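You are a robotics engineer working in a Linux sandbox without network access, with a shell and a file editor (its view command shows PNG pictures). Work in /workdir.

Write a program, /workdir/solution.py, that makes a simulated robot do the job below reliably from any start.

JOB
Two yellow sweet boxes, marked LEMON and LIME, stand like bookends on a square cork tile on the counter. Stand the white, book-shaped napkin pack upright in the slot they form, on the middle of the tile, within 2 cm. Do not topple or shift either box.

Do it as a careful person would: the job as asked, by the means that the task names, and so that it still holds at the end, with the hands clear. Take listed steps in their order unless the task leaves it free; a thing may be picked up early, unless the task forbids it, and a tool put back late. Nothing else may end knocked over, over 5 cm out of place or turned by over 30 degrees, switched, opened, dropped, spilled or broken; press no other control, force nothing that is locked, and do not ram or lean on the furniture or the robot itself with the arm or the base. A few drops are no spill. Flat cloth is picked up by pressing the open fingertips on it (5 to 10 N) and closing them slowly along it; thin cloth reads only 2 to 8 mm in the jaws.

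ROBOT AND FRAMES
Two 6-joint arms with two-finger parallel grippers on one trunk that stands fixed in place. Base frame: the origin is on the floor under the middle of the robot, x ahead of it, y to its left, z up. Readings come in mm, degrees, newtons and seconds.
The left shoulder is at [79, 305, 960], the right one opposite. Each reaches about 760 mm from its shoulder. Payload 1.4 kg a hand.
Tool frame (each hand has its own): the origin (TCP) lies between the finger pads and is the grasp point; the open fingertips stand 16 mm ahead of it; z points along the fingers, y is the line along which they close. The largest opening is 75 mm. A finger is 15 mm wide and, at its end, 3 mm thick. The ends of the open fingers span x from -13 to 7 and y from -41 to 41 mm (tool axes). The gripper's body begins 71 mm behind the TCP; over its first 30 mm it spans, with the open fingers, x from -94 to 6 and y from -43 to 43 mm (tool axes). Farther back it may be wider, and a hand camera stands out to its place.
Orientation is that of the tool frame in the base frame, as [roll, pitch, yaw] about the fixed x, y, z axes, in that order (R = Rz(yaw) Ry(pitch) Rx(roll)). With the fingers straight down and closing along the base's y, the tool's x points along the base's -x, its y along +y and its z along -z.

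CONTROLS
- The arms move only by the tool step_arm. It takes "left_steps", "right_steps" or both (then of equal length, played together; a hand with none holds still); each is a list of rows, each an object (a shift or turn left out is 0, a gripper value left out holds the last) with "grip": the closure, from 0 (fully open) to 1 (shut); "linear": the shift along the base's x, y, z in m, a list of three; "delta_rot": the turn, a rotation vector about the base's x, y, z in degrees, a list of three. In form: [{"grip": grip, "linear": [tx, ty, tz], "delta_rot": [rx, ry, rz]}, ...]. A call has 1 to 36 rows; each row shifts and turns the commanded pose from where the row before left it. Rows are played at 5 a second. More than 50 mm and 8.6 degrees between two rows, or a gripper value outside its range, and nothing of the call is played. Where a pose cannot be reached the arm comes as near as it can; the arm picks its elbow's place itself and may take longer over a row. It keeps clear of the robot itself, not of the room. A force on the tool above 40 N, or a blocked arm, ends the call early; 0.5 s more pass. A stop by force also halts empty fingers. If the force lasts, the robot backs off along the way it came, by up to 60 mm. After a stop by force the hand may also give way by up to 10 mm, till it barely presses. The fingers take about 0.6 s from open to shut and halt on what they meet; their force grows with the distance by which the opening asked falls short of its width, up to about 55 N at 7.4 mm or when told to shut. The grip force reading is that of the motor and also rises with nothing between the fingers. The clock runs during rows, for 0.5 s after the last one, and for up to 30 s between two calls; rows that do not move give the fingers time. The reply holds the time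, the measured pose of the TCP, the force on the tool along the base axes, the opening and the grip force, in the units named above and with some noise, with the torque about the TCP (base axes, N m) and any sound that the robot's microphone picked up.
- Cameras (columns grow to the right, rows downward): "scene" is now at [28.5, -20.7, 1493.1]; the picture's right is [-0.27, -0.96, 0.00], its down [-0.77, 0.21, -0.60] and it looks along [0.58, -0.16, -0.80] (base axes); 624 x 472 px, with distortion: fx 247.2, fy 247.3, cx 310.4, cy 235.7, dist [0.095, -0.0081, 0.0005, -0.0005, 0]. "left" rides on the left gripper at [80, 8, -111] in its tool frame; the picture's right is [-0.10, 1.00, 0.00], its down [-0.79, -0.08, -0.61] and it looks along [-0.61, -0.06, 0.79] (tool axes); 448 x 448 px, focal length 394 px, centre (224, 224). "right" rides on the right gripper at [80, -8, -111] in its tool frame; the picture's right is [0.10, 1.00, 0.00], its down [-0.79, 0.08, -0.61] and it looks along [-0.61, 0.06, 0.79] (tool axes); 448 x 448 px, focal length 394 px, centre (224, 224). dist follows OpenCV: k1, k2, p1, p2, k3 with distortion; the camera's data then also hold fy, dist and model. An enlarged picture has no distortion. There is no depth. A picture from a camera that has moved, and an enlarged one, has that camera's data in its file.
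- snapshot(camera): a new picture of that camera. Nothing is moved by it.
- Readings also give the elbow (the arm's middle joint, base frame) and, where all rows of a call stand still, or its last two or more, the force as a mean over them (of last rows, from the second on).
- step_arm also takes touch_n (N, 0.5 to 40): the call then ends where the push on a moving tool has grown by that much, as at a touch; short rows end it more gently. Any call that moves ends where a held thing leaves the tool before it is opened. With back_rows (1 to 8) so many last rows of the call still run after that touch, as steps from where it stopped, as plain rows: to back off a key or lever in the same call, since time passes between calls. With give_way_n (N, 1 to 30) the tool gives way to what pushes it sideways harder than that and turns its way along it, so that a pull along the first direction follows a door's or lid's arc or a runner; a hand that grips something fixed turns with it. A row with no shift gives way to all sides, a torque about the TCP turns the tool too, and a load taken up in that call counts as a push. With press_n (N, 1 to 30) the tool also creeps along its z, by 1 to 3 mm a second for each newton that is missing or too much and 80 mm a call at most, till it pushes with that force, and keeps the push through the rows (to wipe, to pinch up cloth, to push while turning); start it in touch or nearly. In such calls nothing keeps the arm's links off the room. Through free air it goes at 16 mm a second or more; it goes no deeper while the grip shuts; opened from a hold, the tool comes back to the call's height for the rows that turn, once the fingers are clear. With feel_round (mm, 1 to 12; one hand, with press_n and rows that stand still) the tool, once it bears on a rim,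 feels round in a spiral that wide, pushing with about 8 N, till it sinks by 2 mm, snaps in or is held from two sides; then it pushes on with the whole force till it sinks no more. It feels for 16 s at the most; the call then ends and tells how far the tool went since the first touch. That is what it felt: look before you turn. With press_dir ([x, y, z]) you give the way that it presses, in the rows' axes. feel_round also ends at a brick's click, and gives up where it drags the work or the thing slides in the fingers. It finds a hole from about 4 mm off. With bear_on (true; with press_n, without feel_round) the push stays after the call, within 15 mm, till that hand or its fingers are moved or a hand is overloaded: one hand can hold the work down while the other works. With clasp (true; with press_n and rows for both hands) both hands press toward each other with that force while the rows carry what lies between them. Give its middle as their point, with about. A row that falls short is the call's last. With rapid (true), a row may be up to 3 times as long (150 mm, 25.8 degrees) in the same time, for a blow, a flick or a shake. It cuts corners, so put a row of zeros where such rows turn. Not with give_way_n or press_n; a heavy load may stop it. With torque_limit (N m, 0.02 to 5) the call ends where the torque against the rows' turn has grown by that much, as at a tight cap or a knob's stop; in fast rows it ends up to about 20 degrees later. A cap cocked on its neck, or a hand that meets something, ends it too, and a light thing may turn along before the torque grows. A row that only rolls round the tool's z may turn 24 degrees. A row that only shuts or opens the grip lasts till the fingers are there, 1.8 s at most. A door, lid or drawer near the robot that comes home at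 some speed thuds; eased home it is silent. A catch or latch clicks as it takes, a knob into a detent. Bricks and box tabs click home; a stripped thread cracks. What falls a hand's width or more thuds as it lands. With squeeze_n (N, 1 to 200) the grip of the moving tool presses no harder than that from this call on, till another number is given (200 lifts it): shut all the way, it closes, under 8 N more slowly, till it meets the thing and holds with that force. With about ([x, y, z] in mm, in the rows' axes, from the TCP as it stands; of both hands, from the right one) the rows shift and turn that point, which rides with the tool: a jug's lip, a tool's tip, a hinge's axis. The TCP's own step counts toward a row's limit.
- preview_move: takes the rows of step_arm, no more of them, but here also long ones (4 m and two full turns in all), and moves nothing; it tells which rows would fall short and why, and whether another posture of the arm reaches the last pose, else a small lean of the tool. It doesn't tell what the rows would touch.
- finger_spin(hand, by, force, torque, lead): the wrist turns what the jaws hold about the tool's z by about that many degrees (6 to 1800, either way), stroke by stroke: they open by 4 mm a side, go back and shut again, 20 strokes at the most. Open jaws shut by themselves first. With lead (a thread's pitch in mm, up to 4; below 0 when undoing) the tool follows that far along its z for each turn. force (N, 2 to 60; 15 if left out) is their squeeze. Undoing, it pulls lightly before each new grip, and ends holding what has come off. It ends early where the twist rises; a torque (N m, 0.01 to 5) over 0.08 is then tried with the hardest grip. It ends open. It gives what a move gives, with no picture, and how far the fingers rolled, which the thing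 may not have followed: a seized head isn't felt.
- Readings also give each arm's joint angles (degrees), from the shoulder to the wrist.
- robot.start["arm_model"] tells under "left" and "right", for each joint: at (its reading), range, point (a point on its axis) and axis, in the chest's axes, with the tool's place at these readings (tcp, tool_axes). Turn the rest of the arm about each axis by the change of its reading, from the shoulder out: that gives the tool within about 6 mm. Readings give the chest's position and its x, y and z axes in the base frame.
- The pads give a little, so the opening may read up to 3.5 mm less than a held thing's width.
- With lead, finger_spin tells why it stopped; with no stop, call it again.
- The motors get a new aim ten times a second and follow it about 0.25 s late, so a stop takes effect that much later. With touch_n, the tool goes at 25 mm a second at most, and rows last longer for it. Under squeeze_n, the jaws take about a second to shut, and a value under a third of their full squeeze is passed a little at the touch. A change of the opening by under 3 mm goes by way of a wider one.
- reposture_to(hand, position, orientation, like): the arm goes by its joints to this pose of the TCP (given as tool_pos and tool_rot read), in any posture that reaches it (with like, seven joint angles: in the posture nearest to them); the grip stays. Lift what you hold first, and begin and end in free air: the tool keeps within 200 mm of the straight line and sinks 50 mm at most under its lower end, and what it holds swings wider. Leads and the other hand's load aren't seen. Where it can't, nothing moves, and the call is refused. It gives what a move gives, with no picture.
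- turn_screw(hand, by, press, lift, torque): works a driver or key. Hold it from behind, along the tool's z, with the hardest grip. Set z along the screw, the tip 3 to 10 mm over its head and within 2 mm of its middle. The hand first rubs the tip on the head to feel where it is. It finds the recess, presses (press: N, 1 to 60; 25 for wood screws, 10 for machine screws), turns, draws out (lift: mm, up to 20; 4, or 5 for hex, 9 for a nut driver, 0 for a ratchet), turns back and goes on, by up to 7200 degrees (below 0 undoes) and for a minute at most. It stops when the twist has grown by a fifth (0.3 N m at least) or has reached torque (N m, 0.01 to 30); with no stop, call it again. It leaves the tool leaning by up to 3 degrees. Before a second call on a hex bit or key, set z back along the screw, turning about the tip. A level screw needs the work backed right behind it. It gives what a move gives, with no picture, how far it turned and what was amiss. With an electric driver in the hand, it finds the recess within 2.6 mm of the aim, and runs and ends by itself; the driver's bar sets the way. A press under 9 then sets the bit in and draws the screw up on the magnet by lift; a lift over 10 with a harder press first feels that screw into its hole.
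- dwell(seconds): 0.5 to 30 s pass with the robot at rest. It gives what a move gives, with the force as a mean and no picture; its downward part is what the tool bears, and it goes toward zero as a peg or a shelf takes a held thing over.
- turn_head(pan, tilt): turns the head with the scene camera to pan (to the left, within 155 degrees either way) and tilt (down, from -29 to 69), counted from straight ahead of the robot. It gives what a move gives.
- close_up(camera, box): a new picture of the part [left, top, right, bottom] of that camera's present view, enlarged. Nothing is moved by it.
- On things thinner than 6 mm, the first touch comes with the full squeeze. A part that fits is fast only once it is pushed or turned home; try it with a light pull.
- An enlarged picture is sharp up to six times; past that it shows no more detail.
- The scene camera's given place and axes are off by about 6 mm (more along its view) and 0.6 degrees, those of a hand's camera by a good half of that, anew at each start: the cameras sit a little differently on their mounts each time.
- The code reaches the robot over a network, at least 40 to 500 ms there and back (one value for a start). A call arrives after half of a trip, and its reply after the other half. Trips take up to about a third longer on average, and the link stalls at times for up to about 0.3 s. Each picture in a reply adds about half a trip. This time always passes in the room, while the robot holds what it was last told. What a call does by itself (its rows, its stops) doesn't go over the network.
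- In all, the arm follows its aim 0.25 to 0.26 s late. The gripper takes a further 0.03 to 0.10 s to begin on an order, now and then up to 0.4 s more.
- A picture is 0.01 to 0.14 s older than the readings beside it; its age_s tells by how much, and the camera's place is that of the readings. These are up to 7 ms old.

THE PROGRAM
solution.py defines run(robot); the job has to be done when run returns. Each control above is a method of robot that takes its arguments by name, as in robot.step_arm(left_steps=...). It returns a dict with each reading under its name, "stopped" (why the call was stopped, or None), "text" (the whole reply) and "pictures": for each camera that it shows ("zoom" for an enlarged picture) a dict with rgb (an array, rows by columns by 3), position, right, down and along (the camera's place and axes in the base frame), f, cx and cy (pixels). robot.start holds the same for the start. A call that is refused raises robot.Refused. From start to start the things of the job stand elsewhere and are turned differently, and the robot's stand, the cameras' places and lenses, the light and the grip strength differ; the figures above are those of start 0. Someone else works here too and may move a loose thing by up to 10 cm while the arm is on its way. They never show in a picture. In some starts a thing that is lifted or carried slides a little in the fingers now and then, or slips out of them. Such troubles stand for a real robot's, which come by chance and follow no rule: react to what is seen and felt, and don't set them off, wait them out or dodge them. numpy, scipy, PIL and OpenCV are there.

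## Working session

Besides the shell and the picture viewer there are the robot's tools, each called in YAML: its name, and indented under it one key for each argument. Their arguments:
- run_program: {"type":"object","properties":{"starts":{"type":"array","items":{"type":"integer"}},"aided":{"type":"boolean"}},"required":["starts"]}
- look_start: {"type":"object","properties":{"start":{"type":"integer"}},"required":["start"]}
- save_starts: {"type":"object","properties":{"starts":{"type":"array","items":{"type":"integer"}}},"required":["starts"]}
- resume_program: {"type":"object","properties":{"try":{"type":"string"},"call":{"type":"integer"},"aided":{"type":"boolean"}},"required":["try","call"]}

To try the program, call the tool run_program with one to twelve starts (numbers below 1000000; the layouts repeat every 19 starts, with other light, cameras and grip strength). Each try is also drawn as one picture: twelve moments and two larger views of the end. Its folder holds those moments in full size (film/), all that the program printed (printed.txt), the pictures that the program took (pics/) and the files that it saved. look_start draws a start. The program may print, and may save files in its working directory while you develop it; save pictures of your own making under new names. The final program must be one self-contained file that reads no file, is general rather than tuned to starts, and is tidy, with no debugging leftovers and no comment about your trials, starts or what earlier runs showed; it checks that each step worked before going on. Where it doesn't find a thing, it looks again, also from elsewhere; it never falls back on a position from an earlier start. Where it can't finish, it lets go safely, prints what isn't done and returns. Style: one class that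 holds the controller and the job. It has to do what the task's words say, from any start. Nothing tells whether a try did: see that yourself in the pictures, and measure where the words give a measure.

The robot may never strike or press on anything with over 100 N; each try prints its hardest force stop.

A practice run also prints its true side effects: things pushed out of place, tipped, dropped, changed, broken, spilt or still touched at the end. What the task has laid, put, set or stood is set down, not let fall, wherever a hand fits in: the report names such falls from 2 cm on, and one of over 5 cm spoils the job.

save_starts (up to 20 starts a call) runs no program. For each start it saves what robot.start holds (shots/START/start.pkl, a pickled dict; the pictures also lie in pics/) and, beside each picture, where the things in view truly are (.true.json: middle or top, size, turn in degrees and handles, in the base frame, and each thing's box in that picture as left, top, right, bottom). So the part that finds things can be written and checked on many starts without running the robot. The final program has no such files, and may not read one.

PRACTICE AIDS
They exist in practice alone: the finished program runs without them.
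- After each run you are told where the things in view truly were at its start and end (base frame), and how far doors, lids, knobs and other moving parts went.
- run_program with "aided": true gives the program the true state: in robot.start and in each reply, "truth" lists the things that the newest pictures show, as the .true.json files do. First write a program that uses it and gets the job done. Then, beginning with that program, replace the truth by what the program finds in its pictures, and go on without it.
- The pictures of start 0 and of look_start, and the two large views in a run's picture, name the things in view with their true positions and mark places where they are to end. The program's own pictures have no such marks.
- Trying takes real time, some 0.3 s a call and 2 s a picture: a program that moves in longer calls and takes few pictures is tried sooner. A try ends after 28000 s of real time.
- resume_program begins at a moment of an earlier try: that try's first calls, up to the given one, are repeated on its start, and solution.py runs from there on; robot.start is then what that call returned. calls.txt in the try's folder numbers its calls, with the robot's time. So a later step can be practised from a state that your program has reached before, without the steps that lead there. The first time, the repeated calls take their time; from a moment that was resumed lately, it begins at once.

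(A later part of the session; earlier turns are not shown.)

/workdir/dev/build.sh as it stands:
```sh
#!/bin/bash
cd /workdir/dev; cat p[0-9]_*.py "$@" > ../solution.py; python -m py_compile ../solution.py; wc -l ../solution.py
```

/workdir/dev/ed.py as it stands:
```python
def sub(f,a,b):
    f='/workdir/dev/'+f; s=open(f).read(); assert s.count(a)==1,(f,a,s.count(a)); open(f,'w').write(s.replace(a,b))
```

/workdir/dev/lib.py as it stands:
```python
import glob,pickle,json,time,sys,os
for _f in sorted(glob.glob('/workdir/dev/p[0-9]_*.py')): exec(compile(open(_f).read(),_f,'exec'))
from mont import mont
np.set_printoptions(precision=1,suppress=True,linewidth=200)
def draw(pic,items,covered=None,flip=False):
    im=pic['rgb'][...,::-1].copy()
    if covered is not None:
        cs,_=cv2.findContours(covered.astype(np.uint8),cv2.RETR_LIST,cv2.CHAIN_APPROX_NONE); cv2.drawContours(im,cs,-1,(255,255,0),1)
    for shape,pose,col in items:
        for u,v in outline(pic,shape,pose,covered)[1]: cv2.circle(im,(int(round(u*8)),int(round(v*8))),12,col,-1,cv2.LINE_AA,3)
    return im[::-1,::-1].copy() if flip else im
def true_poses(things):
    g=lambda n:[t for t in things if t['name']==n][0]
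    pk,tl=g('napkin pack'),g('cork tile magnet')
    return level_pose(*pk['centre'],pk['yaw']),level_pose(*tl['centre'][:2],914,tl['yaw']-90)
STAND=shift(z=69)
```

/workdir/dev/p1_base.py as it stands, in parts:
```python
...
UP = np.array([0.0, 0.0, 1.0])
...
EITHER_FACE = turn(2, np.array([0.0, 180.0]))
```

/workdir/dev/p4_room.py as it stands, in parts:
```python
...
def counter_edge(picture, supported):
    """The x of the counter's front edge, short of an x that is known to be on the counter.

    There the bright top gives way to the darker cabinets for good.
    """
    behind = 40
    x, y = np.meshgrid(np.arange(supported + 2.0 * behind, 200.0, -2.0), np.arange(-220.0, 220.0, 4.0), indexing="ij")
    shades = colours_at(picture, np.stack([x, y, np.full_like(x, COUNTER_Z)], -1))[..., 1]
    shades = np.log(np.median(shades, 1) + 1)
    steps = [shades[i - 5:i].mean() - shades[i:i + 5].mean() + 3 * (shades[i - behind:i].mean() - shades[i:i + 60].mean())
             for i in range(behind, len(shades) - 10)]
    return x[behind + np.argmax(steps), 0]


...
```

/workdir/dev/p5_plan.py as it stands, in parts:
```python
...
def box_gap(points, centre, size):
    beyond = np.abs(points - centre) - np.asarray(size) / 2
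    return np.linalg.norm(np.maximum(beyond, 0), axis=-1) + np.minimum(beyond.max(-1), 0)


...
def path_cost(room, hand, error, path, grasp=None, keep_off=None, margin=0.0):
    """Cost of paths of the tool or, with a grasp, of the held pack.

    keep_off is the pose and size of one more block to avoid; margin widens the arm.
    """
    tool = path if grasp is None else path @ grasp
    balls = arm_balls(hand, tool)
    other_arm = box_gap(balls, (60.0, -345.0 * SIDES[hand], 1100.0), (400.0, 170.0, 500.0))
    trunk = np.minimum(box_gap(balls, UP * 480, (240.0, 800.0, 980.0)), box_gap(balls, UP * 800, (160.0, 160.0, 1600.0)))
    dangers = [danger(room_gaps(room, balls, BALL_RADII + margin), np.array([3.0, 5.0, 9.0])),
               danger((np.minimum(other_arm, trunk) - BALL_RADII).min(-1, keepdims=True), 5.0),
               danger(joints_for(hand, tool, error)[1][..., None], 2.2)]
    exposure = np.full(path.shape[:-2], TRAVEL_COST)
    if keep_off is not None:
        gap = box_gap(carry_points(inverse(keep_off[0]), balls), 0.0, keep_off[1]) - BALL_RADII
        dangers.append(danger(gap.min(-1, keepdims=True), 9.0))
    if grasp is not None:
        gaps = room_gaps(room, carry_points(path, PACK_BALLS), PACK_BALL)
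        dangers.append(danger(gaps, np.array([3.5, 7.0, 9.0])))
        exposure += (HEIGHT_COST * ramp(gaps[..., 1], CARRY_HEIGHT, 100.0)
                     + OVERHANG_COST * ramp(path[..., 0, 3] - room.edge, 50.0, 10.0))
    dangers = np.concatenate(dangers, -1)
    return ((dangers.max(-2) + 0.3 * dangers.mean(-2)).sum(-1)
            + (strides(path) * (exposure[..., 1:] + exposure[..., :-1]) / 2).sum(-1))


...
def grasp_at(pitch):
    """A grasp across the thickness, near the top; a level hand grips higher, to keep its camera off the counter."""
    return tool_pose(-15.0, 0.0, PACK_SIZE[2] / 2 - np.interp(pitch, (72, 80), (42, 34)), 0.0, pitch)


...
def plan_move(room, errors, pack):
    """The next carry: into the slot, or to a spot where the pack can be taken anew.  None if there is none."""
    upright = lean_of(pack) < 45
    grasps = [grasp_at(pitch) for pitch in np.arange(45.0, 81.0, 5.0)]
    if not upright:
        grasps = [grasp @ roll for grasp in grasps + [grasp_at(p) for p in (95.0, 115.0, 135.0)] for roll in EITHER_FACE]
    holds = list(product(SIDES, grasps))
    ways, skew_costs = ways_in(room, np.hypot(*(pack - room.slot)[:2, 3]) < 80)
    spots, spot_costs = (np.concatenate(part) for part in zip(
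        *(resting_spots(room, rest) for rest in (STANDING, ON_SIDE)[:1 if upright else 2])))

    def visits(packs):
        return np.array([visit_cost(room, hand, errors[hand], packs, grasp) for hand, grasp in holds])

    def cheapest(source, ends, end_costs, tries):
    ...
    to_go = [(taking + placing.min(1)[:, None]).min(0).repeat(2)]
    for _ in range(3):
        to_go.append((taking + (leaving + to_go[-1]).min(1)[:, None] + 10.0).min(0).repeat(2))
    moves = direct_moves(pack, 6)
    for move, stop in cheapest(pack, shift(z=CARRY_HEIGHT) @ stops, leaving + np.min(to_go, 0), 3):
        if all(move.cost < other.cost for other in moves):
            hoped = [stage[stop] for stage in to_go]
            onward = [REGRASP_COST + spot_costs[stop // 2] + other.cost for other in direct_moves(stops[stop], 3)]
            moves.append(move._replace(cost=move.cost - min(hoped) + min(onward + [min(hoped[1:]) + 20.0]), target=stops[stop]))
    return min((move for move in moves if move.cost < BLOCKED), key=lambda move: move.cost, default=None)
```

```bash
cd /workdir/dev; awk 'length>120 {print FILENAME": "FNR": "length}' p?_*.py; python -m pyflakes --version 2>&1 | head -1; python - <<'E'
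import ast,re,glob
src=''.join(open(f).read() for f in sorted(glob.glob('p[0-9]_*.py')))
t=ast.parse(src)
names=set()
for n in ast.walk(t):
    if isinstance(n,(ast.FunctionDef,ast.ClassDef)): names.add(n.name)
    if isinstance(n,ast.Name) and isinstance(n.ctx,ast.Store): names.add(n.id)
    if isinstance(n,ast.arg): names.add(n.arg)
for n in sorted(names):
    c=len(re.findall(r'\b'+n+r'\b',src))
    if c<2: print('unused',n)
E
cat ed.py; cat mock.py; ls /workdir; ls /workdir/runs 2>/dev/null | tail -5
```

```text
p4_room.py: 20: 122
p5_plan.py: 46: 121
p5_plan.py: 167: 121
p5_plan.py: 212: 128
python3.13: No module named pyflakes
unused __init__
def sub(f,a,b):
    f='/workdir/dev/'+f; s=open(f).read(); assert s.count(a)==1,(f,a,s.count(a)); open(f,'w').write(s.replace(a,b))
"""Kinematic stand-in with perfect vision: exercises the control flow only."""
import lib
from lib import *
from t_plan import layout,tell
class Mock:
    class Refused(Exception): pass
    def __init__(s,n,events=(),pack=None):
        s.room,s.P=layout(n); s.P=s.P if pack is None else pack
        s.T={h:tool_pose(295,370*k,885,0,0) for h,k in SIDES.items()}; s.w={h:75. for h in SIDES}; s.G=None; s.ev=list(events); s.n=0; s.held=0; s.worst=np.full(4,999.)
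        s.pic=pickle.load(open('/workdir/shots/0/start.pkl','rb'))['pictures']['scene']; s.start=s.rep(); s.slid=0.
    def rep(s,stop=None):
        s.n+=1; r={'stopped':stop,'pictures':{k:s.pic for k in('scene','left','right','zoom')}}
        for h in SIDES: r.update({h+'_tool_pos':list(s.T[h][:3,3]),h+'_tool_rot':list(Rotation.from_matrix(s.T[h][:3,:3]).as_euler('xyz',degrees=True)),h+'_width':s.w[h]})
        return r
    def snapshot(s,**k): return s.rep()
    close_up=turn_head=snapshot
    def drop(s):
        z=carry_points(s.P,corners(PACK_SIZE))[:,2].min()-914-(16 if np.hypot(*(s.P-s.room.slot)[:2,3])<80 else 0); s.P=shift(z=-z)@s.P; return z
    def step_arm(s,left_steps=None,right_steps=None,press_n=None,press_dir=None):
        h='left' if left_steps else 'right'; rows=left_steps or right_steps; assert 0<len(rows)<=36; json.dumps(rows)
        for r in rows:
            d=np.array(r.get('linear',[0,0,0]))*1000; w=np.array(r.get('delta_rot',[0,0,0.])); assert np.linalg.norm(d)<=50 and np.linalg.norm(w)<=8.6
            T=s.T[h]=pose_of(s.T[h][:3,3]+d,Rotation.from_rotvec(w,degrees=True).as_matrix()@s.T[h][:3,:3])
            if s.G is not None: s.P=T@inverse(s.G)
            if r.get('grip')==1:
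                ok=np.linalg.norm((T-s.P)[:3,3])<60; s.w[h]=48. if ok else 0.; s.G=inverse(s.P)@T if ok else None; s.held=0
            elif 'grip' in r:
                s.w[h]=75.*(1-r['grip'])
                if s.G is not None: s.G=None; z=s.drop(); assert abs(z)<3,z
            if s.n>6: s.worst=np.minimum(s.worst,np.r_[room_gaps(s.room,arm_balls(h,T),BALL_RADII),arm_joints(h,T)[1]])
        if press_n and s.G is not None: s.T[h]=shift(z=-s.drop())@s.T[h]
        if s.G is not None:
            s.held+=1
            if s.ev and s.ev[0][0]!='move' and s.ev[0][1]==s.held:
                e=s.ev.pop(0)
                if e[0]=='slide': s.P=shift(z=-e[2])@s.P; s.G=inverse(s.P)@s.T[h]; s.slid=e[2]
                if e[0]=='slip': s.G=None; s.w[h]=0.; s.drop()
                if e[0]=='stop': return s.rep('force')
        return s.rep()
def trial(n,events=(),pack=None):
    m=Mock(n,events,pack); S=m.room.slot
    def fs(pic,shape,place,mean,cov,*a,**k):
        if shape is PACK and len(mean)>6 and m.ev and m.ev[0][0]=='move': m.P=shift(*m.ev.pop(0)[1:])@m.P; return Fit(.2,place(mean),mean,cov)
        return Fit(.9,place(mean),mean,cov)
    def sb(*a): d=m.slid; m.slid=0.; return d
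    def pm(room,*a):
        mv=plan_move(room,*a); t=mv and tell(room,mv)
        if t!=out[-1]: out.append(t)
        return mv
    out=[n]; lib.fit_shape=fs; lib.slid_by=sb; lib.plan_move=pm; lib.counter_edge=lambda *a:m.room.edge; lib.clutter_field=lambda *a:m.room.clutter; lib.print=out.append
    NapkinJob.find_slot=lambda s:(Fit(.9,S,np.r_[S[:2,3],heading_of(S[:3,0]),0,0,0],None),m.pic); NapkinJob.find_pack=lambda s,*a:m.P
    NapkinJob(m).run(); print(*out,m.n,m.worst.round(),sep=' | ')
if __name__=='__main__':
    trial(2,[('move',30,-60),('slide',2,30),('slip',3)]); trial(4,[('stop',9),('slide',10,20)]); trial(15,[('slip',12)])
__pycache__
dev
dump.py
pics
runs
shots
solution.py
start0
012_start143
012_start152
012_start154
012_start156
012_start163
```

```bash
cd /workdir/dev; mkdir -p bak1; cp p?_*.py bak1/; python - <<'E'
from ed import sub
sub('p4_room.py','''    steps = [shades[i - 5:i].mean() - shades[i:i + 5].mean() + 3 * (shades[i - behind:i].mean() - shades[i:i + 60].mean())
             for i in range(behind, len(shades) - 10)]
    return x[behind + np.argmax(steps), 0]
''','''
    def step(i, before, after):
        return shades[i - before:i].mean() - shades[i:i + after].mean()

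    return x[max(range(behind, len(shades) - 10), key=lambda i: step(i, 5, 5) + 3 * step(i, behind, 60)), 0]
''')
sub('p5_plan.py','''    trunk = np.minimum(box_gap(balls, UP * 480, (240.0, 800.0, 980.0)), box_gap(balls, UP * 800, (160.0, 160.0, 1600.0)))
''','''    trunk = np.minimum(box_gap(balls, UP * 480, (240.0, 800.0, 980.0)),
                       box_gap(balls, UP * 800, (160.0, 160.0, 1600.0)))
''')
sub('p5_plan.py','''        grasps = [grasp @ roll for grasp in grasps + [grasp_at(p) for p in (95.0, 115.0, 135.0)] for roll in EITHER_FACE]
''','''        grasps += [grasp_at(pitch) for pitch in (95.0, 115.0, 135.0)]
        grasps = [grasp @ roll for grasp in grasps for roll in EITHER_FACE]
''')
sub('p5_plan.py','''            moves.append(move._replace(cost=move.cost - min(hoped) + min(onward + [min(hoped[1:]) + 20.0]), target=stops[stop]))
''','''            cost = move.cost - min(hoped) + min(onward + [min(hoped[1:]) + 20.0])
            moves.append(move._replace(cost=cost, target=stops[stop]))
''')
E
cat lib.py; ./build.sh; time python mock.py
```

```text
import glob,pickle,json,time,sys,os
for _f in sorted(glob.glob('/workdir/dev/p[0-9]_*.py')): exec(compile(open(_f).read(),_f,'exec'))
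from mont import mont
np.set_printoptions(precision=1,suppress=True,linewidth=200)
def draw(pic,items,covered=None,flip=False):
    im=pic['rgb'][...,::-1].copy()
    if covered is not None:
        cs,_=cv2.findContours(covered.astype(np.uint8),cv2.RETR_LIST,cv2.CHAIN_APPROX_NONE); cv2.drawContours(im,cs,-1,(255,255,0),1)
    for shape,pose,col in items:
        for u,v in outline(pic,shape,pose,covered)[1]: cv2.circle(im,(int(round(u*8)),int(round(v*8))),12,col,-1,cv2.LINE_AA,3)
    return im[::-1,::-1].copy() if flip else im
def true_poses(things):
    g=lambda n:[t for t in things if t['name']==n][0]
    pk,tl=g('napkin pack'),g('cork tile magnet')
    return level_pose(*pk['centre'],pk['yaw']),level_pose(*tl['centre'][:2],914,tl['yaw']-90)
STAND=shift(z=69)
1099 ../solution.py
2 |  19.7 l p50 stage [507.  80. 983.] hd 15 room 41 zmax 40 xmin 160 |  19.8 l p50 stage [507.  80. 983.] hd 15 room 41 zmax 40 xmin 160 | Looking again: the pack is not where it was. |  19.4 l p50 stage [507.  80. 983.] hd 15 room 41 zmax 40 xmin 160 | Looking again: the pack has slid too far in the fingers. |  19.4 l p50 stage [507.  80. 983.] hd 15 room 41 zmax 40 xmin 160 |  11.8 r p55 FINAL hd -8 skew 0 far room 55 zmax 46 xmin 160 |  11.9 r p55 FINAL hd -8 skew 0 far room 55 zmax 46 xmin 160 | Done: the pack stands 0 mm from the middle of the tile. | 91 | [ 15.  74. 124.  18.]
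4 |  15.6 r p60 FINAL hd 35 skew -6 near room 40 zmax 46 xmin 80 |  15.7 r p60 FINAL hd 35 skew -6 near room 40 zmax 46 xmin 72 | Looking again: the right arm was stopped: force. |  16.5 r p60 FINAL hd 35 skew -6 near room 40 zmax 46 xmin 158 | Done: the pack stands 1 mm from the middle of the tile. | 69 | [15. 62. 42. 19.]
15 |  31.4 r p65 FINAL hd -8 skew -90 far room 45 zmax 46 xmin 148 |  31.3 r p65 FINAL hd -8 skew -90 far room 45 zmax 46 xmin 148 | Done: the pack stands 2 mm from the middle of the tile. | 39 | [30. 49. 44. 19.]
real	1m4.937s
user	1m4.687s
sys	0m0.131s
```

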